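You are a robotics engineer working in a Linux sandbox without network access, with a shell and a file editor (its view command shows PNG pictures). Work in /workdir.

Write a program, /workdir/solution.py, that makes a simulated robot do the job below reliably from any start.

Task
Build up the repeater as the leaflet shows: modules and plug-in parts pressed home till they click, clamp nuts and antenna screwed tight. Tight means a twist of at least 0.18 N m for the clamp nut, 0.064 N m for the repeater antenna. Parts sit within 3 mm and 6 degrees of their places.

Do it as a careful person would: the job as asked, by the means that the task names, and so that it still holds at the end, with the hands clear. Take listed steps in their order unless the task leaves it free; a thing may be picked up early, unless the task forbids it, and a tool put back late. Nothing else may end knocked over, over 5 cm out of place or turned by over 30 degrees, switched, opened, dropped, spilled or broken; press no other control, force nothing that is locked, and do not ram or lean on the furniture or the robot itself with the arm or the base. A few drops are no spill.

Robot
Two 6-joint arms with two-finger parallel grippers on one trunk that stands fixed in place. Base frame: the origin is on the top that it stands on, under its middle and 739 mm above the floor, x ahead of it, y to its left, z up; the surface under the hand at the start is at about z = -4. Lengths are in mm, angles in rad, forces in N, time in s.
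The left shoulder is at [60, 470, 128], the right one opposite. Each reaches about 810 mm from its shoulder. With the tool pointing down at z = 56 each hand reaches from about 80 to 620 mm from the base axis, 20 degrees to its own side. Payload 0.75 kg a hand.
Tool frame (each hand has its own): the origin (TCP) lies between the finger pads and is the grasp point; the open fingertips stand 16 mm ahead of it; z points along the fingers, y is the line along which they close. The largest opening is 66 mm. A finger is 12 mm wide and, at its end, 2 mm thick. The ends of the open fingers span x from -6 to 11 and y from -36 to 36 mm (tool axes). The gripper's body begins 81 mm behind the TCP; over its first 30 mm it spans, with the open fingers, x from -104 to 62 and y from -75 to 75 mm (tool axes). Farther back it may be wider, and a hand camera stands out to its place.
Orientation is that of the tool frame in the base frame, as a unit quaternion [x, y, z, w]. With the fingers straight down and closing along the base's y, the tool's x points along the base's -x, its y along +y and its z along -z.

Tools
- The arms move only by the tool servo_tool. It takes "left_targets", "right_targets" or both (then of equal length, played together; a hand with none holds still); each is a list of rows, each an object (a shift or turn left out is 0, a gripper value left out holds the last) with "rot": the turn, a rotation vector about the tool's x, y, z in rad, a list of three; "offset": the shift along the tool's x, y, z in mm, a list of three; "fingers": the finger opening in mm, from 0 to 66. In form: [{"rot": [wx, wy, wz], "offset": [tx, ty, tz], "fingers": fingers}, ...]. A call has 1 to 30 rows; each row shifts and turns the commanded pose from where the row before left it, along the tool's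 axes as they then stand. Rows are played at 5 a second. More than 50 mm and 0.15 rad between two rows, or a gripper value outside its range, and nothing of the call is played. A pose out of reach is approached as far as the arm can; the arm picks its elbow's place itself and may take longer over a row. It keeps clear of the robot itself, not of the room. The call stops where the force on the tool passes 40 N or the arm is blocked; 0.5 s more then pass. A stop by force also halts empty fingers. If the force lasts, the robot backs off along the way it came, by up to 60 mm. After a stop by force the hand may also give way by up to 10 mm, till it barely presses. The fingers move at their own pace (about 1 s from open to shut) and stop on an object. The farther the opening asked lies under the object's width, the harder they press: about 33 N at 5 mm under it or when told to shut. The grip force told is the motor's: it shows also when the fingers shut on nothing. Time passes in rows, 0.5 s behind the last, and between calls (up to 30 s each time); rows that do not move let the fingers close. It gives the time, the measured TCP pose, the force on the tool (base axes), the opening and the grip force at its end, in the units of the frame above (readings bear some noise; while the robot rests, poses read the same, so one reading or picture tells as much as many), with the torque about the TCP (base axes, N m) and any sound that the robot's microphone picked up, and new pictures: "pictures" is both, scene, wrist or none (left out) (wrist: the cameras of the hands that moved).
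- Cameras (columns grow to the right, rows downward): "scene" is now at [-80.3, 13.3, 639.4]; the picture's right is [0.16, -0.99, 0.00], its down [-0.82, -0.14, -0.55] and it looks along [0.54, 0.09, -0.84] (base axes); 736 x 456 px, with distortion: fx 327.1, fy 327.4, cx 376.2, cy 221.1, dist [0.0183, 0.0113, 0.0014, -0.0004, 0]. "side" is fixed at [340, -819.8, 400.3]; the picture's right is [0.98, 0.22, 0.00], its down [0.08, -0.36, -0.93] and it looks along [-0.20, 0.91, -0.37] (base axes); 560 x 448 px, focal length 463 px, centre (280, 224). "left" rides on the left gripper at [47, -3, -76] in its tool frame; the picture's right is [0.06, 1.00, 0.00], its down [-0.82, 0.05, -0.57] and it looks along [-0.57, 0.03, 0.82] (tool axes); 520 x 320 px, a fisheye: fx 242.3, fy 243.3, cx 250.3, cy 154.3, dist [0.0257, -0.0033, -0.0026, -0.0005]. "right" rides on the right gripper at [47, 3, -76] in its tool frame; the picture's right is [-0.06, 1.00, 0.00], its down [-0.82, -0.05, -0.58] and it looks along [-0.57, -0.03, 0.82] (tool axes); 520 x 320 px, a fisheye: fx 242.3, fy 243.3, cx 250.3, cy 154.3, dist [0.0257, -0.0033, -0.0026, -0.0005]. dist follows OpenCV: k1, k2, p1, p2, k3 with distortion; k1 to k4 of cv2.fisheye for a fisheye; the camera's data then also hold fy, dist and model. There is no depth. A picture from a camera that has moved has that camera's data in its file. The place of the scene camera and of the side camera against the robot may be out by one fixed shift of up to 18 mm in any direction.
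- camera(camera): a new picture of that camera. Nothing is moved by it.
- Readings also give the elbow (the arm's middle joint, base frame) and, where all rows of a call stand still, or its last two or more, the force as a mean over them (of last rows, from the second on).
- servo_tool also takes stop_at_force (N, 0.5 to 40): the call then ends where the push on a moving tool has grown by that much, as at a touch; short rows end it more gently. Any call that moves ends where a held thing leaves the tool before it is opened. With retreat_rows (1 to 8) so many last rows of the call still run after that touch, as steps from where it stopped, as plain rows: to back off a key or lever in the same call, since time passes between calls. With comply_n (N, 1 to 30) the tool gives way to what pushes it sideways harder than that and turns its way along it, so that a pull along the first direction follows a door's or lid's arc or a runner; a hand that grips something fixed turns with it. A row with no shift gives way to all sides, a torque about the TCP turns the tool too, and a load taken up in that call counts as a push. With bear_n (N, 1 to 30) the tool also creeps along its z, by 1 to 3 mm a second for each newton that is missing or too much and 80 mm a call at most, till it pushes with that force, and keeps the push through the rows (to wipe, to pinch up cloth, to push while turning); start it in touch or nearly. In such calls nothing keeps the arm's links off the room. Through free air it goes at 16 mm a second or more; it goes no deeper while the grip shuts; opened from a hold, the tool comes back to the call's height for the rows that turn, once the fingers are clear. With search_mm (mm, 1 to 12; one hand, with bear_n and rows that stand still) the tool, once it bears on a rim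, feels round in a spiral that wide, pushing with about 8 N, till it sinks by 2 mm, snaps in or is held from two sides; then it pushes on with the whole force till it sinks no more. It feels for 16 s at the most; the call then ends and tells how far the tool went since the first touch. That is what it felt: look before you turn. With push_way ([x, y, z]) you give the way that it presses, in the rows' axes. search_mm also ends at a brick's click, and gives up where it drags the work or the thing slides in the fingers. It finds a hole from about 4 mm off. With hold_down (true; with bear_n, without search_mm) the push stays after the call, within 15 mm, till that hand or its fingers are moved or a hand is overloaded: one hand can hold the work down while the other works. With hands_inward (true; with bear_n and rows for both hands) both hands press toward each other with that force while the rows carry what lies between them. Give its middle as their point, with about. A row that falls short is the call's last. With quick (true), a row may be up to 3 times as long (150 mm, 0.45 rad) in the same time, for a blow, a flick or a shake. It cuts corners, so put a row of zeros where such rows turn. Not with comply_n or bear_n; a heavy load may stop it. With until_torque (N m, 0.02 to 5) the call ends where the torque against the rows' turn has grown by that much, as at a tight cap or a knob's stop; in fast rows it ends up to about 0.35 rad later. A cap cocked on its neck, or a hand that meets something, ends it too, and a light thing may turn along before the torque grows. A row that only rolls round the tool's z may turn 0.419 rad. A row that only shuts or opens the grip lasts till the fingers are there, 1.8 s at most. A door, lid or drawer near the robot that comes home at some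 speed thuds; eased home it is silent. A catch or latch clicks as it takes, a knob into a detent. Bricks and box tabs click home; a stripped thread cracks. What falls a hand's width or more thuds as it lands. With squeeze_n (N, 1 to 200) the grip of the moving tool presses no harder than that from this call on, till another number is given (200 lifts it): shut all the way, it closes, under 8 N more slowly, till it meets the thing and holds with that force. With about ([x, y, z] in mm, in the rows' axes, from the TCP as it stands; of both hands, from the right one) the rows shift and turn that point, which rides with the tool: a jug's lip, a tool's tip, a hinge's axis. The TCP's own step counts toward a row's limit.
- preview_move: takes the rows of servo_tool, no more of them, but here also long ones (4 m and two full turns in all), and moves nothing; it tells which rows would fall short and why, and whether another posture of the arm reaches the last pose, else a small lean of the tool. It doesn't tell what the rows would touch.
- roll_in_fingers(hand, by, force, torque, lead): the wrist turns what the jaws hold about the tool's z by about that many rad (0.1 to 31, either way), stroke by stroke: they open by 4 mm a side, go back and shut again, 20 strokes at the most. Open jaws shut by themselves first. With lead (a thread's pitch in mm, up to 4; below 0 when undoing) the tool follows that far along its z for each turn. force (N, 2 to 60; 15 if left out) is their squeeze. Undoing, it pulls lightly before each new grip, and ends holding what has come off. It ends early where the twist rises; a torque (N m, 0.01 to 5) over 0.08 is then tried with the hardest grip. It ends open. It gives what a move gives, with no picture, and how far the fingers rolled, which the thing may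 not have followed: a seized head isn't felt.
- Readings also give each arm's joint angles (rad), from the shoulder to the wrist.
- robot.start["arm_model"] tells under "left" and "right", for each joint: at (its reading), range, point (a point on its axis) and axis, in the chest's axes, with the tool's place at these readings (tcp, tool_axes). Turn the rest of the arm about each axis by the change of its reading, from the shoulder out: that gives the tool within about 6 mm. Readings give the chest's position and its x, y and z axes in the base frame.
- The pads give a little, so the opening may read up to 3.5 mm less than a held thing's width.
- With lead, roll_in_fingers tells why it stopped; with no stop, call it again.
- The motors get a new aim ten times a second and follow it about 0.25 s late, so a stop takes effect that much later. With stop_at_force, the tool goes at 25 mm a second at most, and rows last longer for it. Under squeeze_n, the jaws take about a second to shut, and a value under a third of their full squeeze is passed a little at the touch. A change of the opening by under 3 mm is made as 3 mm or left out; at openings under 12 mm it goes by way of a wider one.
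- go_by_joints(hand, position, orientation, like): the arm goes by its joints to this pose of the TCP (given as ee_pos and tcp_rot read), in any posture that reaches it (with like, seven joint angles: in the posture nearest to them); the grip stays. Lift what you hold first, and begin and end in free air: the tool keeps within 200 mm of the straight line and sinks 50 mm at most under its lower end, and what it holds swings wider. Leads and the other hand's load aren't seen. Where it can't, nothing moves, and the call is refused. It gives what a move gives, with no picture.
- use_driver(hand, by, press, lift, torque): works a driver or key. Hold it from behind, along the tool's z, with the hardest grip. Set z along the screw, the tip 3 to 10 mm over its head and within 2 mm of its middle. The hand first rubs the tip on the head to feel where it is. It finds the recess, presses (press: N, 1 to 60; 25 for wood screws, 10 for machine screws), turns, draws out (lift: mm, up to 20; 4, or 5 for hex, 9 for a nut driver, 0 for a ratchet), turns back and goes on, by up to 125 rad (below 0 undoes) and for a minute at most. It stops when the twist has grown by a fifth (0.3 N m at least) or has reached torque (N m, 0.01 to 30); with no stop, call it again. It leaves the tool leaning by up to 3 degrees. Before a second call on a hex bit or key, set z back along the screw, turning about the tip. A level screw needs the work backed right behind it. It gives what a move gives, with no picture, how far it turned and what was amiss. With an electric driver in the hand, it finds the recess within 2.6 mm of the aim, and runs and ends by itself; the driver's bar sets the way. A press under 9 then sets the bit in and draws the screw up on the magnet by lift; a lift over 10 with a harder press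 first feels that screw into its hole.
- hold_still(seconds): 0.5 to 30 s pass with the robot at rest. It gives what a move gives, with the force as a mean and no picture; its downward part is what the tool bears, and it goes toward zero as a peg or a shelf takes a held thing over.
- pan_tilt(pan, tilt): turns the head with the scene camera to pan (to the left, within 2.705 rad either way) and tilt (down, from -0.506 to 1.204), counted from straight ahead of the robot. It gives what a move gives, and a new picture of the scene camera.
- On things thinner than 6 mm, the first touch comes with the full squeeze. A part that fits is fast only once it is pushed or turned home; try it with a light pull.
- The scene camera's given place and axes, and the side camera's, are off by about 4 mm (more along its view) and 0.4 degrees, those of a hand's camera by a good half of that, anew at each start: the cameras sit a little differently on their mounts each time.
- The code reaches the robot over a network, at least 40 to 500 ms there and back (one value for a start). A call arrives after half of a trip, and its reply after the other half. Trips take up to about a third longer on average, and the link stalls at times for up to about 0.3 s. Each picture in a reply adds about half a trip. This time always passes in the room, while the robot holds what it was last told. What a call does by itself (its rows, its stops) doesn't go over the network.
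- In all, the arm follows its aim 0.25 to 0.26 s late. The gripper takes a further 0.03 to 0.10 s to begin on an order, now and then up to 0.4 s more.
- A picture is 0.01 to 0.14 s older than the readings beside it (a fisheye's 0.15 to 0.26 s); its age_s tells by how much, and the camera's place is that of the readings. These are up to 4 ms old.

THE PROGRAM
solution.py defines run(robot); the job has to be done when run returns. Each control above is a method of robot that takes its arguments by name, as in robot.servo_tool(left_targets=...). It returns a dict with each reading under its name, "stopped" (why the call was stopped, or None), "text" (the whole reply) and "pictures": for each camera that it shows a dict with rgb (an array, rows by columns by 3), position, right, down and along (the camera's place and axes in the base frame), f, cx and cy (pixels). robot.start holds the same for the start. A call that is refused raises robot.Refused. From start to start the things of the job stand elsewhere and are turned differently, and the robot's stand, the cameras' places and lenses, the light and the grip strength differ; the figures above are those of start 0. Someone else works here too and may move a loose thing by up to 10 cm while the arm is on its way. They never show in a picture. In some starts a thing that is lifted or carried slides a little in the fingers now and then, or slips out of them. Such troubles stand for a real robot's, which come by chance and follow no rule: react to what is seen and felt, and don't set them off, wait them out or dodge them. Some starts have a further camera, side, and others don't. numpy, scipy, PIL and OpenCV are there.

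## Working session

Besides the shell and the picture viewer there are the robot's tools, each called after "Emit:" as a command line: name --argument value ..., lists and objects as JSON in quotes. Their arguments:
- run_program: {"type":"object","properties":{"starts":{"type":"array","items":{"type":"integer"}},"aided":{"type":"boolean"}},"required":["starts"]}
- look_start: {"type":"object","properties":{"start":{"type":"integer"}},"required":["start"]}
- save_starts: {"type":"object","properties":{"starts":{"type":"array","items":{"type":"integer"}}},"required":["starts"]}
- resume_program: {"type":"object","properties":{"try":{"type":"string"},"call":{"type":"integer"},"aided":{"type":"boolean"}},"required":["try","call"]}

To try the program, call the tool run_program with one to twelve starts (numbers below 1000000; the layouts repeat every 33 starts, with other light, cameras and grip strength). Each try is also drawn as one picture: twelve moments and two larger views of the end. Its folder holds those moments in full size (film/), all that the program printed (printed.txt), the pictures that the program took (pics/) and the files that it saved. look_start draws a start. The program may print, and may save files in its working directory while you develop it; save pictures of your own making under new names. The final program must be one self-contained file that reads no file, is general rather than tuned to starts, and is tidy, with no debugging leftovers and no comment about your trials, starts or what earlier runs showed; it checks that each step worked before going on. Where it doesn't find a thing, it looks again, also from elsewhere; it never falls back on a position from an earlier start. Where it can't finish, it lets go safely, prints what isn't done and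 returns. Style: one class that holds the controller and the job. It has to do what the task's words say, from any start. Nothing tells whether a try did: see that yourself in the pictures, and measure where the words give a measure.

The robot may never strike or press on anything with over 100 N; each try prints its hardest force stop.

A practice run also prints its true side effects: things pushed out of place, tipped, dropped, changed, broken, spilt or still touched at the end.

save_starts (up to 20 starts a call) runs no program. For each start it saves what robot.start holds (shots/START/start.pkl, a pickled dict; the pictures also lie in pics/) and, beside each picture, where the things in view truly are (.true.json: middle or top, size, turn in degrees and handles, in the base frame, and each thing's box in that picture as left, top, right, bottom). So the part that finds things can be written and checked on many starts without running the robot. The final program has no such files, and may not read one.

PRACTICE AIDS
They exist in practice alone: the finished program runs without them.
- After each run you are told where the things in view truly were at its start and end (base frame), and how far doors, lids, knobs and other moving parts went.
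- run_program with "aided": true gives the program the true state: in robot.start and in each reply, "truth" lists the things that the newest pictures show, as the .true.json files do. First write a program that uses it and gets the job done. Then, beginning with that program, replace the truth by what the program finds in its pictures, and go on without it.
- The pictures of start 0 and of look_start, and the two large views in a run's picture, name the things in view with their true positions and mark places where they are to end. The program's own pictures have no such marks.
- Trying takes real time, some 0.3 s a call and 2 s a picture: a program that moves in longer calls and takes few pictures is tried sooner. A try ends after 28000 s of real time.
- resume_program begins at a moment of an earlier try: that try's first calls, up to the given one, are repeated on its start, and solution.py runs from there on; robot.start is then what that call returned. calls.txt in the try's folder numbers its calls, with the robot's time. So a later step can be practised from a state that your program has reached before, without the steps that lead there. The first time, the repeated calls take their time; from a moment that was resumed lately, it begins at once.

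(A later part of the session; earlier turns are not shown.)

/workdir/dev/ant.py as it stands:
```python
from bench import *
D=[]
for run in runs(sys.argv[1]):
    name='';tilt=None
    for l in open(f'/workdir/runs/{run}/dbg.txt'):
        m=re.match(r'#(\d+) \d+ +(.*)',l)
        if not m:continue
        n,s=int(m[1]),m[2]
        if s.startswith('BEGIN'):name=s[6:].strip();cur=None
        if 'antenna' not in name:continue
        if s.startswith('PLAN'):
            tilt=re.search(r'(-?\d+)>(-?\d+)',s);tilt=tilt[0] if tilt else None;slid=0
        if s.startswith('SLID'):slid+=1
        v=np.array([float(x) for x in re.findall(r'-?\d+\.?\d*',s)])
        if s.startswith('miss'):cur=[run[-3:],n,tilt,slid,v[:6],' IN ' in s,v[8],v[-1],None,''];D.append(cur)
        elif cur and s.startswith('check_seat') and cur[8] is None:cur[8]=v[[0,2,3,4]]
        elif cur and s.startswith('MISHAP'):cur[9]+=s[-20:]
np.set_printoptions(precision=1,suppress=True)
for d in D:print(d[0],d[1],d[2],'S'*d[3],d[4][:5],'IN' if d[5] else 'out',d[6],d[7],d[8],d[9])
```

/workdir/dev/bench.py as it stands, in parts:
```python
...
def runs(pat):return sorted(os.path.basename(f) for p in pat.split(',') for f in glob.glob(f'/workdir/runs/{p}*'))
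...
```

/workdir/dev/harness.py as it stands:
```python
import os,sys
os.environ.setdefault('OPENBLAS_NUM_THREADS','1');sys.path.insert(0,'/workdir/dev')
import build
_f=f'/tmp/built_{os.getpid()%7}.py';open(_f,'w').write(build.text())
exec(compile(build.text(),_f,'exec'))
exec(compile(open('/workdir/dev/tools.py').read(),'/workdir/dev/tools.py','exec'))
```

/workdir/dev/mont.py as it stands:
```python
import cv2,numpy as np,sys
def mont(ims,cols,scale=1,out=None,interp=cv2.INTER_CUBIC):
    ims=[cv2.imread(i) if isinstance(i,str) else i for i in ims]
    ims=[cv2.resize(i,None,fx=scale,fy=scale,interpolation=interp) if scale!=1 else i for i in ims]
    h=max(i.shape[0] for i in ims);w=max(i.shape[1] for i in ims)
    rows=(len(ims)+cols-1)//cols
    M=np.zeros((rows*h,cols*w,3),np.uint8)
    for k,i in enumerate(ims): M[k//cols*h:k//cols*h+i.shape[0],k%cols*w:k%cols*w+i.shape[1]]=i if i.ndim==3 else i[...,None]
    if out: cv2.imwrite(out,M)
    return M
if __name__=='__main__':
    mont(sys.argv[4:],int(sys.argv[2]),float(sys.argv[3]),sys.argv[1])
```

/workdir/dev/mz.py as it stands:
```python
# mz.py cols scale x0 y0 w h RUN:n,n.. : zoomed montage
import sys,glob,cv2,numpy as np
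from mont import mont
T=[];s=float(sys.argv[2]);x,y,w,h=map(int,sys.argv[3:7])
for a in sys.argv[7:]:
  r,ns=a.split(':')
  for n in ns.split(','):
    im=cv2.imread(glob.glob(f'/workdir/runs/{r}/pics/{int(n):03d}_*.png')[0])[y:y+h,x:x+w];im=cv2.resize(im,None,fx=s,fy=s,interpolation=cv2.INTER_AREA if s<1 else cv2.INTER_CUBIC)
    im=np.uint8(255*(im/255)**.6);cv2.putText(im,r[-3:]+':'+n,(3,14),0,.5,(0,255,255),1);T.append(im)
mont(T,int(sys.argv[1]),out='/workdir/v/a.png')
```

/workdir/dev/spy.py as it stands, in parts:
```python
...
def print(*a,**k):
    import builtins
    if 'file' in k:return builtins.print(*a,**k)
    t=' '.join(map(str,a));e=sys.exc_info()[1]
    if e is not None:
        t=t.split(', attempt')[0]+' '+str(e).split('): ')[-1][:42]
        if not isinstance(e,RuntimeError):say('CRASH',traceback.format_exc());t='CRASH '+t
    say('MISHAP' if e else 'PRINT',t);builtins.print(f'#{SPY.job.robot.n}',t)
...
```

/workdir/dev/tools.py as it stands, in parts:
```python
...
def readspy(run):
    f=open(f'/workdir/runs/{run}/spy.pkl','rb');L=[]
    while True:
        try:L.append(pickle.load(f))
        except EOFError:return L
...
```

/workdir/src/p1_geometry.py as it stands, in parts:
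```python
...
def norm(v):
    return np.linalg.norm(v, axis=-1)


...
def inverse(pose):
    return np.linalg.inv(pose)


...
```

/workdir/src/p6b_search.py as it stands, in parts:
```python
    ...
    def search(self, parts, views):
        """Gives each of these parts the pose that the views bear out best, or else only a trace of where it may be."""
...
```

View /workdir/v/a.png

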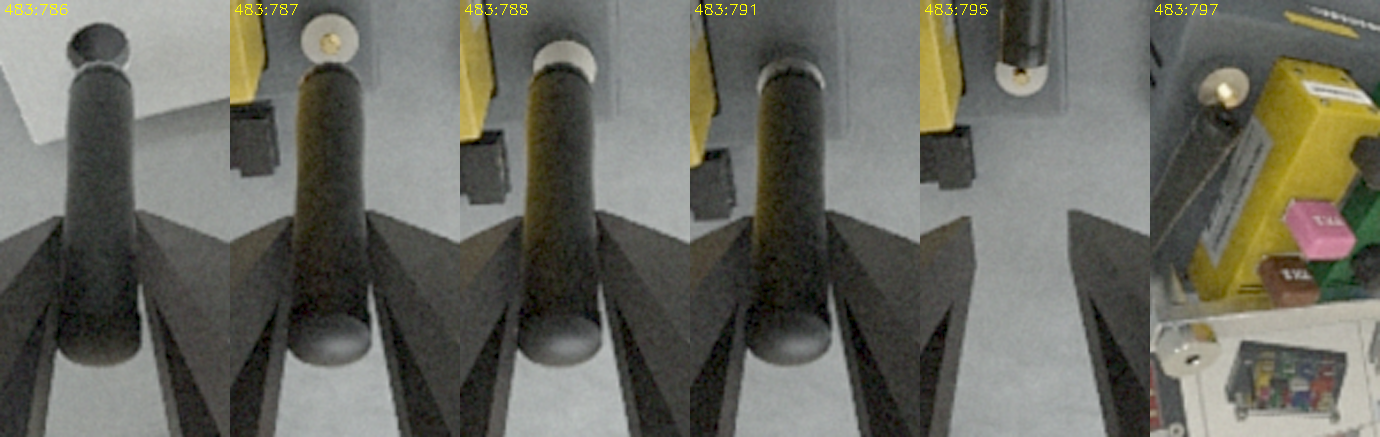

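```bash
cd /workdir/dev && python ant.py 032,033,036,037,038 | sed 's/  */ /g;s/\[ /[/g;s/ \]/]/g' | cut -c1-120; cat spy.py | head -120
```

```text
297 742 -15>-15 [0.3 0.5 4.2 1.7 -0.7] IN 12.7 2.2 [0.8 0.5 1.3 2.8] 
299 731 -10>-15 SSS [0.2 0.6 6.7 -2.3 0.2] IN 8.9 4.3 [0.7 0.1 1.1 8.9] 
303 704 -15>-15 S [0.3 0.2 5.8 -2. 0.2] IN 15.0 3.5 [0.8 0.2 0.4 7.1] 
306 724 -15>-15 [1.3 0.6 7.7 0.1 -0.4] out 13.4 6.3 None 
306 729 -15>-15 S [0.1 -0.6 3. -0. 0.3] IN 7.6 1.7 [0.8 0.5 -0.3 5.1] 
308 657 -15>-15 S [0. -0.4 4.7 -1.7 0.2] IN 11.0 3.2 [0.6 0.4 6.3 5.7] 
309 677 -11>-15 S [0.4 0.6 7.3 -2.3 0.1] IN 13.9 5.4 [0.6 -0.4 6. 4.2] 
310 750 -15>-15 [0. -0.5 3.9 -1. 0.3] IN 10.7 1.8 [0.8 0.1 0.6 6.9] 
311 757 -15>-15 [-2.3 -1.4 4.4 -0.4 0.4] out 10.3 2.9 None 
311 762 -15>-15 [1.7 1.5 7.8 -0.4 0.1] out 15.5 5.7 None 
311 767 -15>-15 [0.7 0.7 8.1 0.3 -0.6] out 16.1 5.7 None 
311 772 -15>-15 [-2.4 -1.2 4.3 -0.1 0.7] out 13.2 2.1 None 
311 777 -15>-15 S [2.4 2.2 7.8 1.2 -1.6] out 16.4 6.6 None 
311 782 -15>-15 S [0.1 -0.1 4.5 0.6 -1.3] IN 7.5 0.9 [0.8 -0.3 -0.3 8.1] 
298 982 -15>-15 S [-1.4 1.3 2.3 0.4 1.3] IN 6.0 2.3 [0.7 -6.4 3.8 5.6] 
300 717 -15>-15 S [0.1 -0.2 4.7 -1.3 0.2] IN 12.6 3.4 [0.8 0.2 0.6 7.6] ot stand in its seat
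302 683 -15>-15 S [0.3 -0.2 5.1 -1.6 0.2] IN 14.0 3.9 [0.8 0.5 5. 0.2] 
312 681 -15>-15 [-0.1 -1.5 8.2 -0.6 -0.] out 16.9 6.2 None 
312 686 -15>-15 S [0.1 -0.6 3.5 -1. 0.6] IN 14.3 2.4 [0.8 -0. 0.2 5.3] 
313 843 -15>-15 S [-0.2 -0.5 4.9 -1.6 0.1] IN 10.9 2.3 [0.8 -0. -0.2 5.9] 
314 733 -15>-15 SS [0.1 -0. 4.8 -1.4 0.2] IN 14.0 3.4 [0.6 0.8 -4.5 3.1] 
318 804 -15>-15 [-0.1 -0.7 2.6 0.1 0.1] IN 12.0 2.3 [0.8 0.4 4.3 -2.] 
320 715 -15>-15 SS [0.1 0. 5.1 -1.5 0.4] IN 13.3 3.9 [0.8 0.2 -0.9 2.2] 
321 858 -30>-30 SS [1. -2.6 2.8 -1.2 -0.4] out 4.3 1.0 None 
321 863 -30>-30 SS [-2.1 4.3 7.9 2.2 0.7] out 10.6 4.6 None 
321 868 -30>-30 SS [1.1 -2.7 2.9 -1.1 -0.5] out 12.4 2.2 None 
321 873 -30>-30 SS [-2. 5.8 8. 2.6 1.1] out 9.0 4.3 None 
321 878 -30>-30 SS [1.2 -2.7 3. -1. -0.5] out 1.8 2.7 None 
321 883 -30>-30 SS [-3.3 4.4 6.4 1.5 0.5] out 10.9 3.6 None 
321 888 -30>-30 SS [1.2 -0.3 6.5 -1.1 -0.8] IN 10.4 3.2 [0.9 -1.2 1. 3.3] 
322 738 -15>-15 S [0.2 0.1 5.4 -2. 0.3] IN 10.8 3.2 [0.8 -0.1 4.5 0.1] 
325 866 -15>-15 [0.1 3.4 6. -0.2 0.3] out 14.9 5.3 None 
325 871 -15>-15 S [-0.6 -1.7 9.2 0.5 -0.5] out 16.8 7.9 None 
325 876 -15>-15 S [-0.2 -3. 10.3 -2.8 0.4] out 16.1 6.7 None 
325 881 -15>-15 SS [-0.1 6.2 3.5 4.3 0.6] out 12.4 2.9 None 
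325 886 -15>-15 SSS [-0.7 -5.7 13.1 -8.2 0.3] out 13.6 3.8 None 
325 891 -15>-15 SSSS [0.4 3.2 8.3 -1.1 0.] out 13.0 4.1 None 
325 896 -15>-15 SSSS [-0. -4.3 12.3 -1.7 0.1] out 15.4 7.1 None 
325 901 -15>-15 SSSSS [-0.4 -4.9 9.3 -6.4 0.8] out 13.4 4.2 None 
325 906 -15>-15 SSSSS [-0.4 -0.5 12.9 0.7 0.2] out 14.3 8.2 None 
325 911 -15>-15 SSSSSS [-0.5 3.9 13.3 0. 0.8] out 15.0 8.0 None 
325 916 -15>-15 SSSSSSS [0.2 1.1 9.3 -1.7 0.3] out 13.0 4.5 None 
325 921 -15>-15 SSSSSSS [1.2 -2.3 13.3 -1. -0.1] out 15.3 9.1 None 
325 926 -15>-15 SSSSSSSS [-3.5 -0.9 14. -0.5 0.3] out 14.8 8.2 None 
325 931 -15>-15 SSSSSSSS [1. -1.6 13.9 -1. 0.6] out 15.0 10.0 None na it does not go in
325 958 -31>60 SS [-0.3 -0.5 7.3 1.7 -0.9] IN 10.3 5.0 [0.8 0.1 -0.1 5.4] 
369 755 -15>-15 S [0.2 -0.4 4.6 -1.3 0.2] IN 8.1 2.7 [0.6 0.3 -0.2 5.6] 
372 682 -15>-15 [-0.6 -0.4 7. -0.9 -0.2] IN 9.0 2.7 [0.8 0.6 -0.2 5.6] 
373 723 -15>-15 S [0.2 1.8 9.4 0.1 -0.5] out 14.0 7.3 None 
373 728 -15>-15 S [-0.2 -1.1 8.7 0.4 -0.5] out 15.2 5.9 None 
373 733 -15>-15 SS [0. -0. 5.3 -1.8 0.6] IN 13.5 3.1 [0.8 0.4 0.4 6.7] 
379 739 -15>-15 S [0.2 -0.2 4.8 -1.2 0.4] IN 14.5 3.4 [0.8 0.3 0.3 5.8] 
382 783 -15>-15 [-0.4 0.7 6.5 0.1 0.3] IN 2.0 4.8 [0.7 0.1 1.3 2.9] 
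383 714 -15>-15 S [0.7 0.3 4. 0.7 -1.6] IN 11.6 2.8 [0.9 0. -0.2 7.2] 
389 759 -15>-15 SS [0.3 1.3 3. 0.7 -0.4] IN 13.8 1.1 [0.6 1. 6.9 1.9] 
390 747 -15>-15 S [0.3 0.1 4.7 -1. 0.2] IN 12.5 3.1 [0.8 0.4 0.3 5.9] 
392 695 -15>-15 S [-1.4 -2.3 4.3 -0.4 0.3] IN 13.9 2.9 [0.8 0.8 0.3 3.8] 
393 696 -15>-15 S [0.1 1.3 8.2 -1.4 0.1] out 15.9 5.2 None 
393 701 -15>-15 SS [0.4 -0.5 4.4 -1.4 0.1] IN 8.4 2.1 [0.7 -0. -0.3 5.4] 
394 716 -15>-15 S [0.4 1.2 3.2 0.5 0.3] IN -4.1 2.4 [0.8 1. 1.7 1.7] 
395 725 -15>-15 S [0.1 -0.3 4.2 -1.2 0.2] IN 12.4 2.6 [0.8 -0.2 0.6 6.5] 
398 760 -15>-15 S [0.2 -0.1 5. -2.1 0.1] IN 13.0 2.7 [0.9 0.3 -0.1 5.7] 
399 748 -15>-15 S [-0.2 -5. 5.4 -5.1 0.5] out 13.3 3.6 None 
399 753 -15>-15 SS [-1.2 2.3 10.3 0.4 -0.5] out 16.7 7.3 None 
399 758 -15>-15 SS [-0. 1.7 10.9 0.8 0.1] out 15.3 6.9 None 
399 763 -15>-15 SS [-1. -1. 10.6 0.1 0.2] out 15.5 6.2 None 
399 768 -15>-15 SS [0.2 0.5 6.8 -1.8 0.3] IN 11.9 4.0 [0.7 0.3 0.9 8.3] 
401 705 -15>-15 S [0.1 0.2 5.2 -1.3 -0.] IN 16.5 6.9 [0.8 0.2 0.6 7.4] 
407 690 -15>-15 S [0.1 -0.4 3.8 -1.1 0.3] IN 13.6 2.1 [0.8 0. -0.3 5.] 
409 689 -15>-15 [-0.6 -1.2 8.6 0.2 -0.3] out 15.5 7.0 None 
409 694 -15>-15 S [0.6 2.6 8.8 -0.2 0.5] out 16.2 6.7 None 
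409 699 -15>-15 S [0.1 0.4 5.6 -1.8 0.4] IN 10.7 2.5 [0.8 0.1 -1.1 8.2] 
410 703 -15>-15 S [0.3 0.5 4.9 -1.6 0.1] IN 13.1 3.2 [0.9 0.3 0.5 6.4] 
411 695 -15>-15 S [0.3 0.4 5.7 -2.2 0.3] IN 13.8 3.0 [0.7 0.6 -1.5 7.5] 
413 708 -15>-15 SS [0.4 -0.2 4.3 -1.3 0.4] IN 12.8 2.5 [0.8 0.2 -0.2 4.8] 
419 711 -15>-15 S [0.2 0.1 5.2 -1.3 0.2] IN 14.4 3.8 [0.7 0.2 0.6 7.2] 
420 781 -30>-30 [1.2 -0.1 8.1 0.2 -0.5] out 8.7 3.9 None 
420 786 -30>-30 [-0.5 1. 3.7 2. 0.9] IN 11.2 1.7 [0.8 -1.5 1.7 1.9] 
421 736 -15>-15 S [0.2 0.2 5.8 -2.1 0.2] IN 13.9 4.1 [0.7 0.5 0.7 7.7] 
424 906 -30>60 S [-1.7 -3.4 6. -2.5 1.8] IN 9.6 5.3 [0.2 -6.8 -6. 2.3] ot stand in its seat
424 959 -31>60 S [-0.5 1.8 7.1 1.2 0.1] out 9.3 4.5 None 
424 964 -31>60 S [-0.2 -0.7 7.1 -0. -0.1] IN 9.5 4.9 [0.3 -8.1 1. 5.5] ot stand in its seatit hangs by its edge
424 1009 -31>60 [-0.6 0.5 2.7 0.8 0.4] IN 4.5 0.6 [0.8 -1.3 3.5 1.1] 
429 812 -15>-15 S [0.3 1. 3.1 1.1 -0.2] IN 13.4 3.9 [0.8 2.5 7.7 4.1] 
430 789 -30>-30 S [-0.4 1. 3.3 1.3 0.] IN 6.6 1.7 [0.9 -0.3 1.2 2.9] 
432 725 -15>-15 S [0. 0.3 5.8 -1.8 0.2] IN 14.0 4.0 [0.8 0.2 0.5 7.3] 
433 738 -15>-15 S [0.9 0.4 3. 0.4 -0.8] IN 11.8 1.7 [0.8 1.4 0.9 2.3] 
436 701 -15>-15 S [0.4 6.9 6.6 1.9 0.3] out 15.4 4.0 None 
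436 706 -15>-15 S [-0.7 -2.2 11.1 -1.1 0.1] out 12.4 8.5 None 
436 711 -15>-15 SS [0.6 -5.4 8.2 -1.3 0.6] out 17.3 6.6 None 
436 716 -15>-15 SSS [0.3 -0.3 3.9 -0.7 0.3] IN 7.0 0.2 [0.7 0.5 -0. 5.2] 
437 759 -15>-15 [0.4 0.5 4.8 1.5 -0.9] IN 10.6 3.8 [0.7 0.3 0.6 5.3] 
441 666 -15>-15 [0.2 1.2 5.1 -0.7 0.1] IN 13.6 2.9 [0.8 0.2 0.8 8.] 
447 682 -15>-15 SS [0.1 -0. 5.2 -1.9 0.2] IN 14.3 4.8 [0.7 0.6 0.6 7.6] 
450 745 -15>-15 S [-0.1 0.2 4.5 -1.4 0.1] IN 10.6 2.5 [0.8 0. 0.2 5.3] 
451 787 -14>-15 S [0.4 0.1 4.1 -1.1 -0.1] IN 14.1 2.7 [0.8 0.4 0.5 5.8] 
453 756 -30>-30 SS [0.8 -2.2 1.8 -1.5 -0.7] IN 7.4 0.8 [0.8 -1.2 1.9 2.] 
457 757 -15>-15 S [0.1 -0.1 5.5 -2.5 0.2] IN 13.5 3.4 [0.7 0.2 0.4 7.1] 
# ---- dev instrumentation
exec(open('/workdir/dev/tools.py').read())
SPY=Record(job=None,n=0,f=None,ctx='')
def say(*a): SPY.job.robot.say(*[np.round(x,1) if isinstance(x,np.ndarray) and x.size>2 else x for x in a])
def keep(tag,**k):
    if SPY.f is None:SPY.f=open('spy.pkl','wb');os.makedirs('ov',exist_ok=True)
    j=SPY.job;pickle.dump((tag,j.robot.n,dict(k,parts=[(p.pose,p.seated) for p in j.parts],state=j.state)),SPY.f);SPY.f.flush()
def overlay(tag,sights):
    os.makedirs('ov',exist_ok=True);cv2.imwrite(f'ov/{SPY.job.robot.n:04d}_{tag.replace(" ","_")}.jpg',draw(sights,2,text=f'{os.getcwd().split("start")[-1]}#{SPY.job.robot.n} {tag}'),[1,80])
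def B(p,T=None): return place(inverse(SPY.job.bench()),place(p.pose if T is None else T,p.middle)).round()
def _wrap():
    global refit,recognise,fit,find_grip
    r0,c0,f0,h0=refit,recognise,fit,find_grip
    D=lambda part,a,b:step_of(inverse(a@shift(*part.middle))@b@shift(*part.middle))*U
    def fit(*a,**k):
        r=f0(*a,**k);SPY.fit=r;return r
    def refit(views,part,pose,spread,hiders=(),tries=2):
        r=r0(views,part,pose,spread,hiders,tries);who=sys._getframe(1).f_code.co_name;view=views[-1]
        if who not in('<genexpr>','<listcomp>','best_of','recognise','find_grip','check_neighbours','find_seat'):
            say(f' {who} {r.share:.2f}/{r.sought.sum():.0f}',D(part,pose,r.pose) if who=='pick' else step_of(inverse(SPY.job.chassis()@part.seat)@r.pose)*U)
            overlay(who,[sight_of(view,part.model,r.pose,hiders=hiders)]);keep(who,view=slim(view),name=part.name,pose=pose,out=r.pose,spread=spread)
        elif who=='find_seat' and r.share<.7:say(f' host {r.share:.2f}/{r.sought.sum():.0f}',D(part,pose,r.pose))
        elif who=='check_neighbours' and r.share<.55 and r.sought[0]>20:say(f' neighbour {part.name} {r.share:.2f}/{r.sought.sum():.0f}')
        return r
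    def find_grip(view,part,tool,grips,expected):
        r,sl=h0(view,part,tool,grips,expected);grip=grips[-1];d=D(part,tool@grip,r.pose);say(f' {"SLID" if sl else "grip"} {r.share:.2f}/{r.sought.sum():.0f}',d)
        overlay('grip',[sight_of(view,part.model,r.pose)]);keep('grip',view=slim(view),name=part.name,tool=tool,grip=grip,expected=expected,out=r.pose);return r,sl
    def recognise(views,part,feet,reach,hiders=(),guesses=()):
        r=c0(views,part,feet,reach,hiders,guesses);view=views[-1]
        if sys._getframe(1).f_code.co_name=='inspect':
            say(f' inspect {part.name} {view.hand} {r.belief:.2f}',r.sure,B(part,r.pose),r.pose[2,:3],r.shares.round(2).tolist());overlay('rec',[sight_of(view,part.model,r.pose,hiders=hiders)])
            keep('rec',view=slim(view),looks=len(views),name=part.name,feet=feet,reach=reach,out=r.pose,guesses=guesses)
        else:SPY.tried.setdefault(part.name,[]).append(r)
        return r
    J=RepeaterJob;g0=J.register
    def register(s,view,*a,**k):
        p=view.pose;ok=g0(s,view,*a,**k);r=SPY.fit
        say(' register',ok if r.sought.sum()>70 else 'True-few',r.shares.round(2).tolist(),r.sought.round().tolist(),difference(view.pose,p)*U,s.state[28:]*([1,1,57.3]*2));return ok
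    J.register=register
    s0=J.search
    def search(s,parts,views):
        SPY.tried={};keep('search',views=[slim(v) for v in views],name=[p.name for p in parts],a=[p.ruled_out for p in parts]);old=[p.pose for p in parts];s0(s,parts,views)
        for p,o in zip(parts,old):
            if len(parts)==1 or o is None or p.pose is None or norm(B(p)-B(p,o))>15:say(' found' if len(parts)>1 else 'SEARCH',p.name,None if p.pose is None else B(p),' '.join(f'{r.belief:.2f}'[1:]+'*'*(r.pose is p.pose) for r in SPY.tried.get(p.name,[])))
    J.search=search
    p0=J.plan
    def plan(s,part,*a,**k):
        snapshot(s);m=p0(s,part,*a,**k)
        if m is None:return say('NOPLAN',part.name)
        tl=lambda T:np.degrees(np.arccos(-T[2,2]))*np.sign(T[2,0]+1e-6);end=s.chassis()@part.seat@m.twin if m.stop is None else m.stop
        say(f'PLAN {part.name} {m.hand} w{m.width:.0f} c{m.cost:.1f} g{part.grasps.costs[m.index]:.1f} {tl(part.pose@m.grasp):.0f}>{tl(end@m.grasp):.0f}','seat' if m.stop is None else B(part,m.stop));return m
    J.plan=plan
    def tell(name):
        f=getattr(J,name)
        def g(s,*a,**k):
            say('CALL',name);r=f(s,*a,**k)
            if name=='plan_drag':say(' way',r.hand,r.way,r.pose[2,:3])
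            return r
        setattr(J,name,g)
    for name in('plan_drag','lay_down','survey'):tell(name)
    f1=J.fingers
    def fingers(s,hand,w,**k):
        T=s.tool(hand);f1(s,hand,w,**k)
        if sys._getframe(1).f_code.co_name!='stroke':say(f' fingers {w:.0f} ->',s.opening(hand),'off',difference(T,tool_at(hand,s.goals[hand]))[:3],'moved',difference(s.tool(hand),T)[:3],s.reading[hand+'_grasp_force'])
    J.fingers=fingers
    m0=J.landing
    def landing(s,part,hand,rim):
        m=m0(s,part,hand,rim);L=sys._getframe(1).f_locals
        say('miss',step_of(inverse(m.seat)@s.tool(hand)@s.grip)*U,F(s,hand),'IN' if m.entered else 'out','aim',L['aim'].round(1),'lag',(s.lag(hand)[:3]@m.seat[:3,:3]));return m
    J.landing=landing
    l0=J.glide
    def glide(s,hand,pose,*a,**k):
        l0(s,hand,pose,*a,**k);f=sys._getframe(1)
        if f.f_code.co_name=='push_home':say(' push' if s.held else ' press',hand,k['push'],difference(s.tool(hand),f.f_locals['pose'])[:3],F(s,hand))
        if f.f_code.co_name=='drag':say(' drag',s.lag(hand)[:3],F(s,hand))
    J.glide=glide
    t0=J.settle
    def settle(s,hand):
        if norm(s.lag(hand)[:3])>2.5:say(' settle',s.lag(hand)[:3],F(s,hand))
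        t0(s,hand)
    J.settle=settle
    i0=J.attempt
    def attempt(s,what,step,*a):
        snapshot(s);say('BEGIN',what);r=i0(s,what,step,*a);say('DONE' if r else 'GAVE UP',what)
        return r
    J.attempt=attempt
    k0=J.stroke
    def stroke(s,part,hand,pose,angle,*a,**k):
        r=k0(s,part,hand,pose,angle,*a,**k);say(f' stroke {angle} {k.get("until_torque",0):.2f}',r,SPY.roll[-2]);return r
    J.stroke=stroke;k1=J.roll;SPY.roll=[]
    def roll(s,hand,angle,**k):
        q=s.joints(hand)[5];g=tool_at(hand,s.goals[hand]);k1(s,hand,angle,**k);SPY.roll.append(f'{s.joints(hand)[5]-q:.2f} {difference(s.tool(hand),g)[:3].round(1)} {F(s,hand)} {s.reading[hand+"_wrist_torque"][2]} {s.opening(hand)} {s.reading[hand+"_grasp_force"]}')
    J.roll=roll
_wrap()
def F(j,h): return np.array(j.reading.get(h+'_mean force') or j.reading[h+'_contact_force'])
def snapshot(j):
    d={k:v for k,v in vars(j).items() if k not in('robot','reading','parts','held','views')};d['parts']=[{k:v for k,v in vars(p).items() if k in('pose','seated','trace')} for p in j.parts]
    d['held']=[p is j.held for p in j.parts];os.makedirs('snap',exist_ok=True);pickle.dump(d,open(f'snap/{j.robot.n}.pkl','wb'))
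def print(*a,**k):
    import builtins
    if 'file' in k:return builtins.print(*a,**k)
    t=' '.join(map(str,a));e=sys.exc_info()[1]
    if e is not None:
        t=t.split(', attempt')[0]+' '+str(e).split('): ')[-1][:42]
        if not isinstance(e,RuntimeError):say('CRASH',traceback.format_exc());t='CRASH '+t
    say('MISHAP' if e else 'PRINT',t);builtins.print(f'#{SPY.job.robot.n}',t)
def run(robot):
    robot=Rec(robot);j=SPY.job=RepeaterJob(robot)
    if not RESUME:return j.build()
    restore(j,RESUME)
    for p in j.parts:
        if not p.seated and (not j.attempt(p.name,j.install,p) or p.name==UNTIL):break
    j.attempt('withdrawing',j.withdraw)
RESUME=UNTIL=None
```

```bash
cd /workdir/dev && cat > ant2.py <<'E'
from bench import *
np.set_printoptions(precision=1,suppress=True)
D=[]
for run in runs(sys.argv[1]):
    S=[(t,n,e) for t,n,e in readspy(run) if e.get('name')=='antenna']
    G={n:e for t,n,e in S if t=='grip'}
    name='';ns=[];last=None
    for l in open(f'/workdir/runs/{run}/dbg.txt'):
        m=re.match(r'#(\d+) \d+ +(.*)',l)
        if not m:continue
        n,s=int(m[1]),m[2]
        if s.startswith('BEGIN'):name=s[6:].strip()
        if 'antenna' not in name:continue
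        if s.startswith('PLAN'):ns=[];tilt=re.search(r'>(-?\d+)',s)[1]
        if s.startswith(('grip','SLID')):ns.append(n)
        if s.startswith('miss'):
            v=np.array([float(x) for x in re.findall(r'-?\d+\.?\d*',s)]);e=G[n]
            H=[v[2]+(e['tool']@inverse(G[k]['tool'])@G[k]['out']-e['out'])[2,3] for k in ns[:3]]
            H0=v[2]+(e['tool']@G[ns[0]]['grip']-e['out'])[2,3]
            last=dict(run=run[-3:],n=n,tilt=tilt,IN=' IN ' in s,off=norm(v[:2]),h=v[2],H0=H0,H=H,f=v[8],lag=v[-1],fell=False);D.append(last)
        if s.startswith('check_seat') and last and float(s.split()[1].split('/')[0])<.45:last['fell']=True
pickle.dump(D,open('/tmp/ant2.pkl','wb'))
for d in sorted(D,key=lambda d:d['H'][2]):
    if d['H'][2]>4.6 or d['fell'] or not d['IN']:print(d['run'],d['n'],d['tilt'],'IN ' if d['IN'] else 'out','FELL'*d['fell'],'off %.1f h %.1f pick %.1f'%(d['off'],d['h'],d['H0']),np.array(d['H']),'f',d['f'])
I=[d for d in D if d['IN'] and not d['fell'] and d['tilt']=='-15']
for k,f in dict(h=lambda d:d['h'],pick=lambda d:d['H0'],hover=lambda d:d['H'][2],hover1=lambda d:d['H'][1]).items():print(k,np.percentile([f(d) for d in I],[0,10,50,90,100]))
E
python ant2.py 030,031,032,033,036,037,038
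```

```text
321 868 -30 out  off 2.9 h 2.9 pick 3.9 [3.8 3.9 2.9] f 12.4
321 858 -30 out  off 2.8 h 2.8 pick 4.0 [3.8 4.  3. ] f 4.3
321 878 -30 out  off 3.0 h 3.0 pick 4.1 [3.9 4.  3. ] f 1.8
268 731 -15 out  off 3.0 h 4.8 pick 4.8 [5.4 4.1 4.5] f 11.9
284 725 -15 IN   off 0.2 h 4.4 pick 4.9 [5.  4.3 4.6] f 11.4
311 772 -15 out  off 2.7 h 4.3 pick 3.7 [4.9 4.7 4.6] f 13.2
413 708 -15 IN   off 0.4 h 4.3 pick 3.3 [4.2 4.  4.6] f 12.8
411 695 -15 IN   off 0.5 h 5.7 pick 4.3 [5.8 6.  4.7] f 13.8
451 787 -15 IN   off 0.4 h 4.1 pick 3.7 [4.2 3.8 4.7] f 14.1
311 782 -15 IN   off 0.1 h 4.5 pick 3.8 [4.9 4.8 4.7] f 7.5
369 755 -15 IN   off 0.4 h 4.6 pick 2.9 [4.3 4.  4.7] f 8.1
306 729 -15 IN   off 0.6 h 3.0 pick 3.1 [4.  4.  4.8] f 7.6
311 757 -15 out  off 2.7 h 4.4 pick 3.9 [5.  4.9 4.8] f 10.3
392 695 -15 IN   off 2.7 h 4.3 pick 4.4 [4.4 4.5 4.9] f 13.9
271 724 -15 IN   off 0.7 h 4.1 pick 5.8 [5.4 4.4 4.9] f 9.8
286 725 -15 IN   off 0.3 h 4.6 pick 3.6 [4.6 4.7 4.9] f 12.3
294 708 -15 out  off 3.3 h 5.9 pick 3.6 [4.6 4.9 5. ] f 16.8
441 666 -15 IN   off 1.2 h 5.1 pick 4.0 [4.6 4.8 5. ] f 13.6
410 703 -15 IN   off 0.6 h 4.9 pick 4.5 [5.  4.8 5. ] f 13.1
383 714 -15 IN   off 0.8 h 4.0 pick 4.9 [5.7 4.6 5. ] f 11.6
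295 725 -15 IN   off 0.9 h 5.0 pick 4.9 [5.3 5.5 5.1] f 8.4
322 738 -15 IN   off 0.2 h 5.4 pick 3.0 [4.9 5.4 5.1] f 10.8
457 757 -15 IN   off 0.1 h 5.5 pick 4.1 [5.1 5.3 5.1] f 13.5
294 718 -15 IN   off 0.2 h 4.4 pick 3.8 [4.7 5.1 5.2] f 15.4
292 734 -15 IN   off 0.2 h 4.5 pick 3.8 [4.9 5.1 5.2] f 13.4
295 720 -15 out  off 0.4 h 5.5 pick 5.0 [5.4 5.7 5.2] f 6.6
291 813 -15 IN   off 1.0 h 1.5 pick 4.1 [4.9 5.3 5.2] f 11.1
373 733 -15 IN   off 0.0 h 5.3 pick 4.5 [5.3 5.2 5.3] f 13.5
390 747 -15 IN   off 0.3 h 4.7 pick 4.4 [5.2 5.4 5.3] f 12.5
300 717 -15 IN   off 0.2 h 4.7 pick 3.2 [4.7 5.1 5.3] f 12.6
314 733 -15 IN   off 0.1 h 4.8 pick 1.5 [4.1 5.7 5.4] f 14.0
308 657 -15 IN   off 0.4 h 4.7 pick 5.1 [5.2 5.2 5.4] f 11.0
409 699 -15 IN   off 0.4 h 5.6 pick 4.0 [5.2 5.2 5.4] f 10.7
291 798 -15 out  off 3.2 h 5.0 pick 4.3 [5.2 5.6 5.5] f 15.3
291 808 -15 out  off 0.6 h 6.1 pick 4.3 [5.2 5.6 5.5] f 16.5
379 739 -15 IN   off 0.3 h 4.8 pick 3.8 [5.3 5.9 5.5] f 14.5
399 748 -15 out  off 5.0 h 5.4 pick 4.8 [6.2 5.5 5.5] f 13.3
303 704 -15 IN   off 0.4 h 5.8 pick 4.2 [5.6 5.5 5.6] f 15.0
296 1058 60 IN   off 0.6 h 5.2 pick 3.8 [5.2 5.4 5.6] f 7.3
296 1048 60 out  off 0.6 h 5.5 pick 3.9 [5.2 5.4 5.6] f 8.6
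420 781 -30 out  off 1.2 h 8.1 pick 6.9 [7.3 7.2 5.7] f 8.7
325 866 -15 out  off 3.4 h 6.0 pick 5.5 [5.3 5.2 5.7] f 14.9
447 682 -15 IN   off 0.1 h 5.2 pick 4.5 [5.6 5.3 5.7] f 14.3
296 1043 60 out  off 0.4 h 5.8 pick 4.0 [5.4 5.5 5.7] f 9.3
288 1169 60 out  off 0.5 h 5.7 pick 2.3 [4.5 4.7 5.8] f 10.3
296 1018 60 out  off 0.3 h 5.5 pick 4.1 [5.4 5.6 5.8] f 8.6
269 720 -15 IN   off 0.3 h 6.7 pick 5.4 [6.6 6.5 5.8] f 11.7
419 711 -15 IN   off 0.2 h 5.2 pick 4.6 [5.5 5.8 5.9] f 14.4
288 1164 60 out  off 0.3 h 5.4 pick 2.5 [4.7 4.8 5.9] f 8.9
302 683 -15 IN   off 0.4 h 5.1 pick 3.5 [5.3 6.1 5.9] f 14.0
320 715 -15 IN   off 0.1 h 5.1 pick 3.7 [5.2 5.9 5.9] f 13.3
325 881 -15 out  off 6.2 h 3.5 pick 5.8 [5.5 5.4 5.9] f 12.4
372 682 -15 IN   off 0.7 h 7.0 pick 5.0 [5.9 6.5 6. ] f 9.0
436 701 -15 out  off 6.9 h 6.6 pick 5.7 [5.3 6.  6. ] f 15.4
432 725 -15 IN   off 0.3 h 5.8 pick 3.8 [5.1 5.9 6.1] f 14.0
288 1154 60 out  off 1.1 h 6.6 pick 2.6 [4.8 5.  6.1] f 9.8
421 736 -15 IN   off 0.3 h 5.8 pick 3.1 [5.2 5.7 6.1] f 13.9
296 748 -15 out  off 0.5 h 7.1 pick 6.0 [6.2 6.1 6.2] f 17.4
399 768 -15 IN   off 0.5 h 6.8 pick 5.4 [6.7 6.1 6.2] f 11.9
401 705 -15 IN   off 0.2 h 5.2 pick 6.8 [7.8 6.  6.2] f 16.5
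296 922 60 out  off 0.1 h 5.9 pick 2.8 [5.  5.4 6.2] f 13.1
296 927 60 out  off 0.2 h 6.1 pick 2.9 [5.1 5.4 6.3] f 12.7
296 947 60 out  off 0.2 h 6.5 pick 2.9 [5.1 5.5 6.3] f 9.3
299 731 -15 IN   off 0.6 h 6.7 pick 4.3 [6.4 6.5 6.4] f 8.9
436 716 -15 IN   off 0.4 h 3.9 pick 6.1 [5.7 6.4 6.5] f 7.0
296 840 60 out  off 0.5 h 6.1 pick 2.8 [5.1 5.8 6.5] f 12.6
296 835 60 out  off 0.4 h 6.2 pick 2.8 [5.2 5.8 6.5] f 11.4
296 957 60 out  off 0.2 h 6.9 pick 3.1 [5.3 5.6 6.5] f 12.1
321 883 -30 out  off 5.5 h 6.4 pick 7.6 [7.4 7.6 6.6] f 10.9
424 959 60 out  off 1.9 h 7.1 pick 3.6 [5.2 6.9 6.7] f 9.3
424 964 60 IN  FELL off 0.7 h 7.1 pick 3.7 [5.3 7.  6.7] f 9.5
296 972 60 out  off 0.1 h 7.1 pick 3.3 [5.5 5.8 6.8] f 10.8
321 873 -30 out  off 6.1 h 8.0 pick 7.7 [7.6 7.7 6.8] f 9.0
296 845 60 out  off 0.4 h 7.1 pick 3.0 [5.4 6.  6.8] f 10.9
296 768 -15 out  off 3.4 h 7.4 pick 6.8 [6.8 6.7 6.8] f 15.6
321 863 -30 out  off 4.8 h 7.9 pick 7.8 [7.7 7.8 6.9] f 10.6
296 977 60 out  off 0.2 h 7.0 pick 3.4 [5.6 6.  6.9] f 9.8
296 850 60 out  off 0.1 h 7.1 pick 3.1 [5.5 6.1 6.9] f 14.8
321 888 -30 IN   off 1.2 h 6.5 pick 7.9 [7.7 7.9 6.9] f 10.4
382 783 -15 IN   off 0.8 h 6.5 pick 5.7 [6.9 5.9 6.9] f 2.0
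296 855 60 out  off 0.1 h 7.3 pick 3.1 [5.5 6.2 6.9] f 14.7
296 860 60 out  off 0.1 h 7.2 pick 3.1 [5.5 6.2 7. ] f 14.8
325 958 60 IN   off 0.6 h 7.3 pick 2.2 [7.9 7.  7. ] f 10.3
296 987 60 out  off 0.2 h 7.3 pick 3.5 [5.8 6.1 7. ] f 9.6
296 865 60 out  off 0.4 h 7.6 pick 3.2 [5.6 6.3 7.1] f 13.9
325 891 -15 out  off 3.2 h 8.3 pick 7.0 [6.6 6.6 7.1] f 13.0
296 870 60 out  off 0.1 h 7.8 pick 3.3 [5.7 6.4 7.2] f 14.3
393 696 -15 out  off 1.3 h 8.2 pick 6.6 [7.1 7.6 7.3] f 15.9
296 875 60 out  off 0.3 h 7.8 pick 3.5 [5.9 6.6 7.4] f 13.4
296 885 60 out  off 0.4 h 7.6 pick 3.6 [6.  6.7 7.5] f 12.3
424 906 60 IN  FELL off 3.8 h 6.0 pick 5.8 [7.9 6.9 7.5] f 9.6
309 677 -15 IN   off 0.7 h 7.3 pick 4.3 [7.7 7.3 7.5] f 13.9
296 880 60 out  off 2.5 h 8.1 pick 3.8 [6.2 6.9 7.7] f 14.0
288 1246 60 out  off 2.3 h 9.8 pick 6.5 [8.9 8.3 7.8] f 13.0
296 808 -15 out  off 5.1 h 8.1 pick 8.0 [7.8 7.8 7.8] f 13.1
296 890 60 out  off 0.4 h 8.0 pick 4.0 [6.4 7.1 7.9] f 14.8
296 895 60 out  off 0.1 h 7.7 pick 4.1 [6.5 7.2 8. ] f 14.2
325 901 -15 out  off 4.9 h 9.3 pick 8.0 [7.5 7.5 8. ] f 13.4
284 720 -15 out  off 2.3 h 8.3 pick 8.4 [8.6 7.8 8.2] f 15.7
284 715 -15 out  off 3.0 h 8.1 pick 8.5 [8.7 7.9 8.2] f 18.6
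312 681 -15 out  off 1.5 h 8.2 pick 7.2 [8.4 8.2 8.3] f 16.9
296 900 60 out  off 0.4 h 8.3 pick 4.5 [6.9 7.6 8.4] f 15.8
306 724 -15 out  off 1.4 h 7.7 pick 6.8 [7.7 7.7 8.5] f 13.4
311 767 -15 out  off 1.0 h 8.1 pick 7.6 [8.8 8.6 8.5] f 16.1
311 777 -15 out  off 3.3 h 7.8 pick 7.6 [8.8 8.6 8.5] f 16.4
311 762 -15 out  off 2.3 h 7.8 pick 7.7 [8.9 8.7 8.6] f 15.5
268 736 -15 out  off 3.8 h 7.9 pick 8.9 [9.5 8.2 8.6] f 15.9
294 713 -15 out  off 2.5 h 10.1 pick 7.3 [8.3 8.7 8.7] f 17.3
373 728 -15 out  off 1.1 h 8.7 pick 8.0 [8.8 8.7 8.8] f 15.2
295 710 -15 out  off 2.1 h 8.9 pick 8.7 [9.1 9.3 8.9] f 16.5
409 689 -15 out  off 1.3 h 8.6 pick 7.6 [8.8 8.8 9. ] f 15.5
295 715 -15 out  off 2.4 h 9.0 pick 8.8 [9.2 9.5 9. ] f 10.7
291 803 -15 out  off 4.1 h 8.6 pick 7.9 [8.8 9.2 9.1] f 15.1
288 1184 60 out  off 6.0 h 8.0 pick 5.7 [7.9 8.1 9.1] f 11.4
288 1174 60 out  off 3.2 h 8.2 pick 5.7 [7.9 8.1 9.2] f 11.5
409 694 -15 out  off 2.7 h 8.8 pick 7.8 [9.1 9.1 9.2] f 16.2
399 763 -15 out  off 1.4 h 10.6 pick 8.6 [9.9 9.3 9.3] f 15.5
373 723 -15 out  off 1.8 h 9.4 pick 8.6 [9.4 9.3 9.3] f 14.0
288 1214 60 out  off 2.3 h -4.8 pick 6.0 [8.1 8.3 9.4] f 5.4
325 876 -15 out  off 3.0 h 10.3 pick 9.3 [9.  8.9 9.4] f 16.1
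296 1013 60 out  off 2.7 h 9.5 pick 7.8 [9.1 9.3 9.5] f 9.0
296 1033 60 out  off 3.8 h 9.4 pick 7.7 [9.1 9.3 9.5] f 7.5
296 1053 60 out  off 2.2 h 9.6 pick 7.7 [9.1 9.3 9.5] f 10.1
325 871 -15 out  off 1.8 h 9.2 pick 9.4 [9.1 9.  9.5] f 16.8
288 1209 60 out  off 3.4 h -4.2 pick 6.1 [8.3 8.4 9.5] f 5.0
288 1179 60 out  off 0.9 h 7.1 pick 6.1 [8.3 8.5 9.5] f 10.4
288 1189 60 out  off 2.6 h 6.4 pick 6.1 [8.3 8.4 9.5] f 11.7
288 1204 60 out  off 2.3 h -4.2 pick 6.1 [8.3 8.5 9.6] f 12.2
288 1159 60 out  off 3.4 h 7.9 pick 6.1 [8.3 8.5 9.6] f 10.9
296 1023 60 out  off 1.4 h 9.6 pick 7.9 [9.2 9.4 9.6] f 11.1
288 1194 60 out  off 2.9 h 6.6 pick 6.2 [8.4 8.5 9.6] f 9.0
288 1219 60 out  off 3.6 h -4.0 pick 6.2 [8.4 8.5 9.6] f 5.0
296 1038 60 out  off 2.3 h 9.6 pick 7.9 [9.3 9.4 9.6] f 12.3
288 1199 60 out  off 1.7 h 8.5 pick 6.3 [8.4 8.6 9.7] f 12.5
296 1028 60 out  off 2.6 h 9.6 pick 8.1 [9.5 9.6 9.8] f 10.1
325 916 -15 out  off 1.1 h 9.3 pick 9.9 [9.2 9.3 9.8] f 13.0
399 758 -15 out  off 1.7 h 10.9 pick 9.2 [10.5  9.8  9.9] f 15.3
296 942 60 out  off 2.5 h 9.9 pick 6.5 [8.7 9.1 9.9] f 14.2
436 711 -15 out  off 5.4 h 8.2 pick 9.6 [ 9.2  9.9 10. ] f 17.3
296 753 -15 out  off 1.9 h 10.9 pick 9.9 [10.   9.9 10. ] f 17.7
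399 753 -15 out  off 2.6 h 10.3 pick 9.3 [10.6  9.9 10. ] f 16.7
296 952 60 out  off 1.7 h 10.2 pick 6.6 [ 8.9  9.2 10.1] f 13.1
296 932 60 out  off 4.1 h 10.1 pick 6.7 [ 8.9  9.2 10.1] f 15.6
436 706 -15 out  off 2.3 h 11.1 pick 9.8 [ 9.4 10.1 10.2] f 12.4
296 937 60 out  off 1.9 h 10.3 pick 6.8 [ 9.   9.3 10.2] f 14.3
296 967 60 out  off 2.9 h 10.9 pick 6.8 [ 9.   9.3 10.2] f 15.4
296 763 -15 out  off 1.1 h 11.0 pick 10.3 [10.3 10.2 10.3] f 17.5
296 758 -15 out  off 2.0 h 10.8 pick 10.2 [10.3 10.2 10.3] f 19.4
325 886 -15 out  off 5.7 h 13.1 pick 10.3 [10.1 10.  10.4] f 13.6
296 962 60 out  off 3.1 h 10.7 pick 7.0 [ 9.2  9.6 10.5] f 13.1
296 773 -15 out  off 2.1 h 11.6 pick 10.8 [10.8 10.7 10.8] f 17.3
296 783 -15 out  off 3.3 h 11.8 pick 10.8 [10.8 10.7 10.8] f 18.3
296 982 60 out  off 2.3 h 11.1 pick 7.4 [ 9.6 10.  10.9] f 15.1
325 896 -15 out  off 4.3 h 12.3 pick 11.0 [10.6 10.6 11.1] f 15.4
296 778 -15 out  off 5.6 h 11.7 pick 11.3 [11.2 11.2 11.2] f 12.0
296 788 -15 out  off 2.2 h 12.1 pick 11.4 [11.3 11.2 11.3] f 15.6
296 793 -15 out  off 0.9 h 12.0 pick 11.5 [11.4 11.3 11.4] f 16.0
296 803 -15 out  off 2.0 h 12.1 pick 11.5 [11.4 11.4 11.4] f 15.4
296 813 -15 out  off 5.4 h 12.5 pick 11.7 [11.6 11.6 11.6] f 16.4
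296 798 -15 out  off 3.2 h 12.2 pick 11.9 [11.8 11.7 11.8] f 15.4
325 911 -15 out  off 3.9 h 13.3 pick 13.7 [13.  13.1 13.7] f 15.0
325 906 -15 out  off 0.6 h 12.9 pick 13.9 [13.2 13.3 13.9] f 14.3
325 921 -15 out  off 2.6 h 13.3 pick 14.3 [13.6 13.8 14.3] f 15.3
325 926 -15 out  off 3.6 h 14.0 pick 15.0 [14.2 14.4 14.9] f 14.8
325 931 -15 out  off 1.9 h 13.9 pick 15.2 [14.4 14.6 15.1] f 15.0
h [1.5 3.  4.5 5.8 7.3]
pick [1.5 2.9 3.8 5.1 6.8]
hover [2.8 3.8 4.9 6.1 7.5]
hover1 [2.1 3.7 4.8 6.1 7.3]
```

```bash
cd /workdir/dev && ls ../runs/040_start480/pics/*.png | sed 's/.*\///' | sort -n | tail -84 | head -24| tr '\n' ' ' | sed 's/.png//g;s/_right/r/g;s/_left/l/g'; for r in 475 476 477 478 479 481 482; do echo -n " 040_start$r:"; ls ../runs/040_start$r/pics/*.png | sed 's/.*\///;s/_.*//' | sort -n | tail -4 | head -1 | tr -d '\n'; done > /tmp/l.txt; python mz.py 8 1.7 205 10 100 190 $(cat /tmp/l.txt) 040_start483:791 040_start474:881,884,888,889,936,938,940,972
```

```text
734r 735r 739r 740r 741r 744r 748r 752r 754r 755r 756r 757r 758r 759r 760r 761r 762r 764r 766r 770l 771l 772l 774_scene 775r 
```

View /workdir/v/a.png

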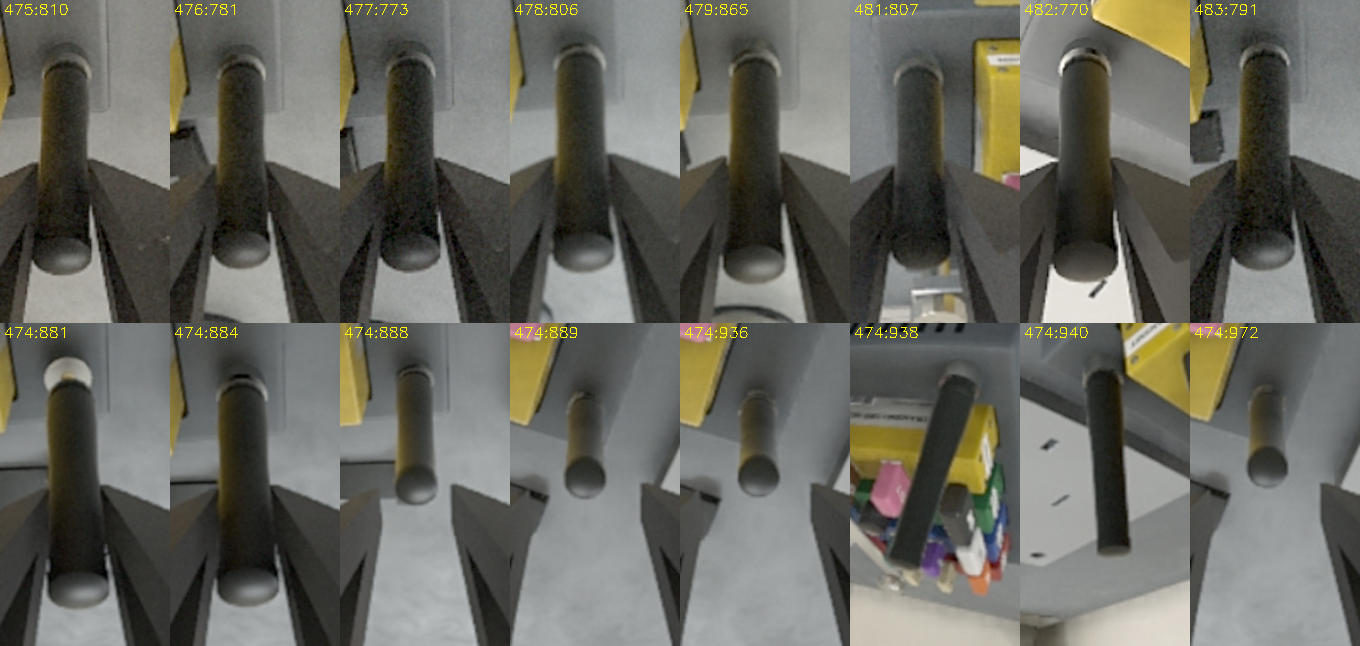

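```bash
cd /workdir/dev && python mz.py 10 .95 185 0 145 215 040_start480:735,739,740,741,744,748,752,754,755,805,868,869,870,873,878,883,888,892,908,911
```

```text
(no output)
```

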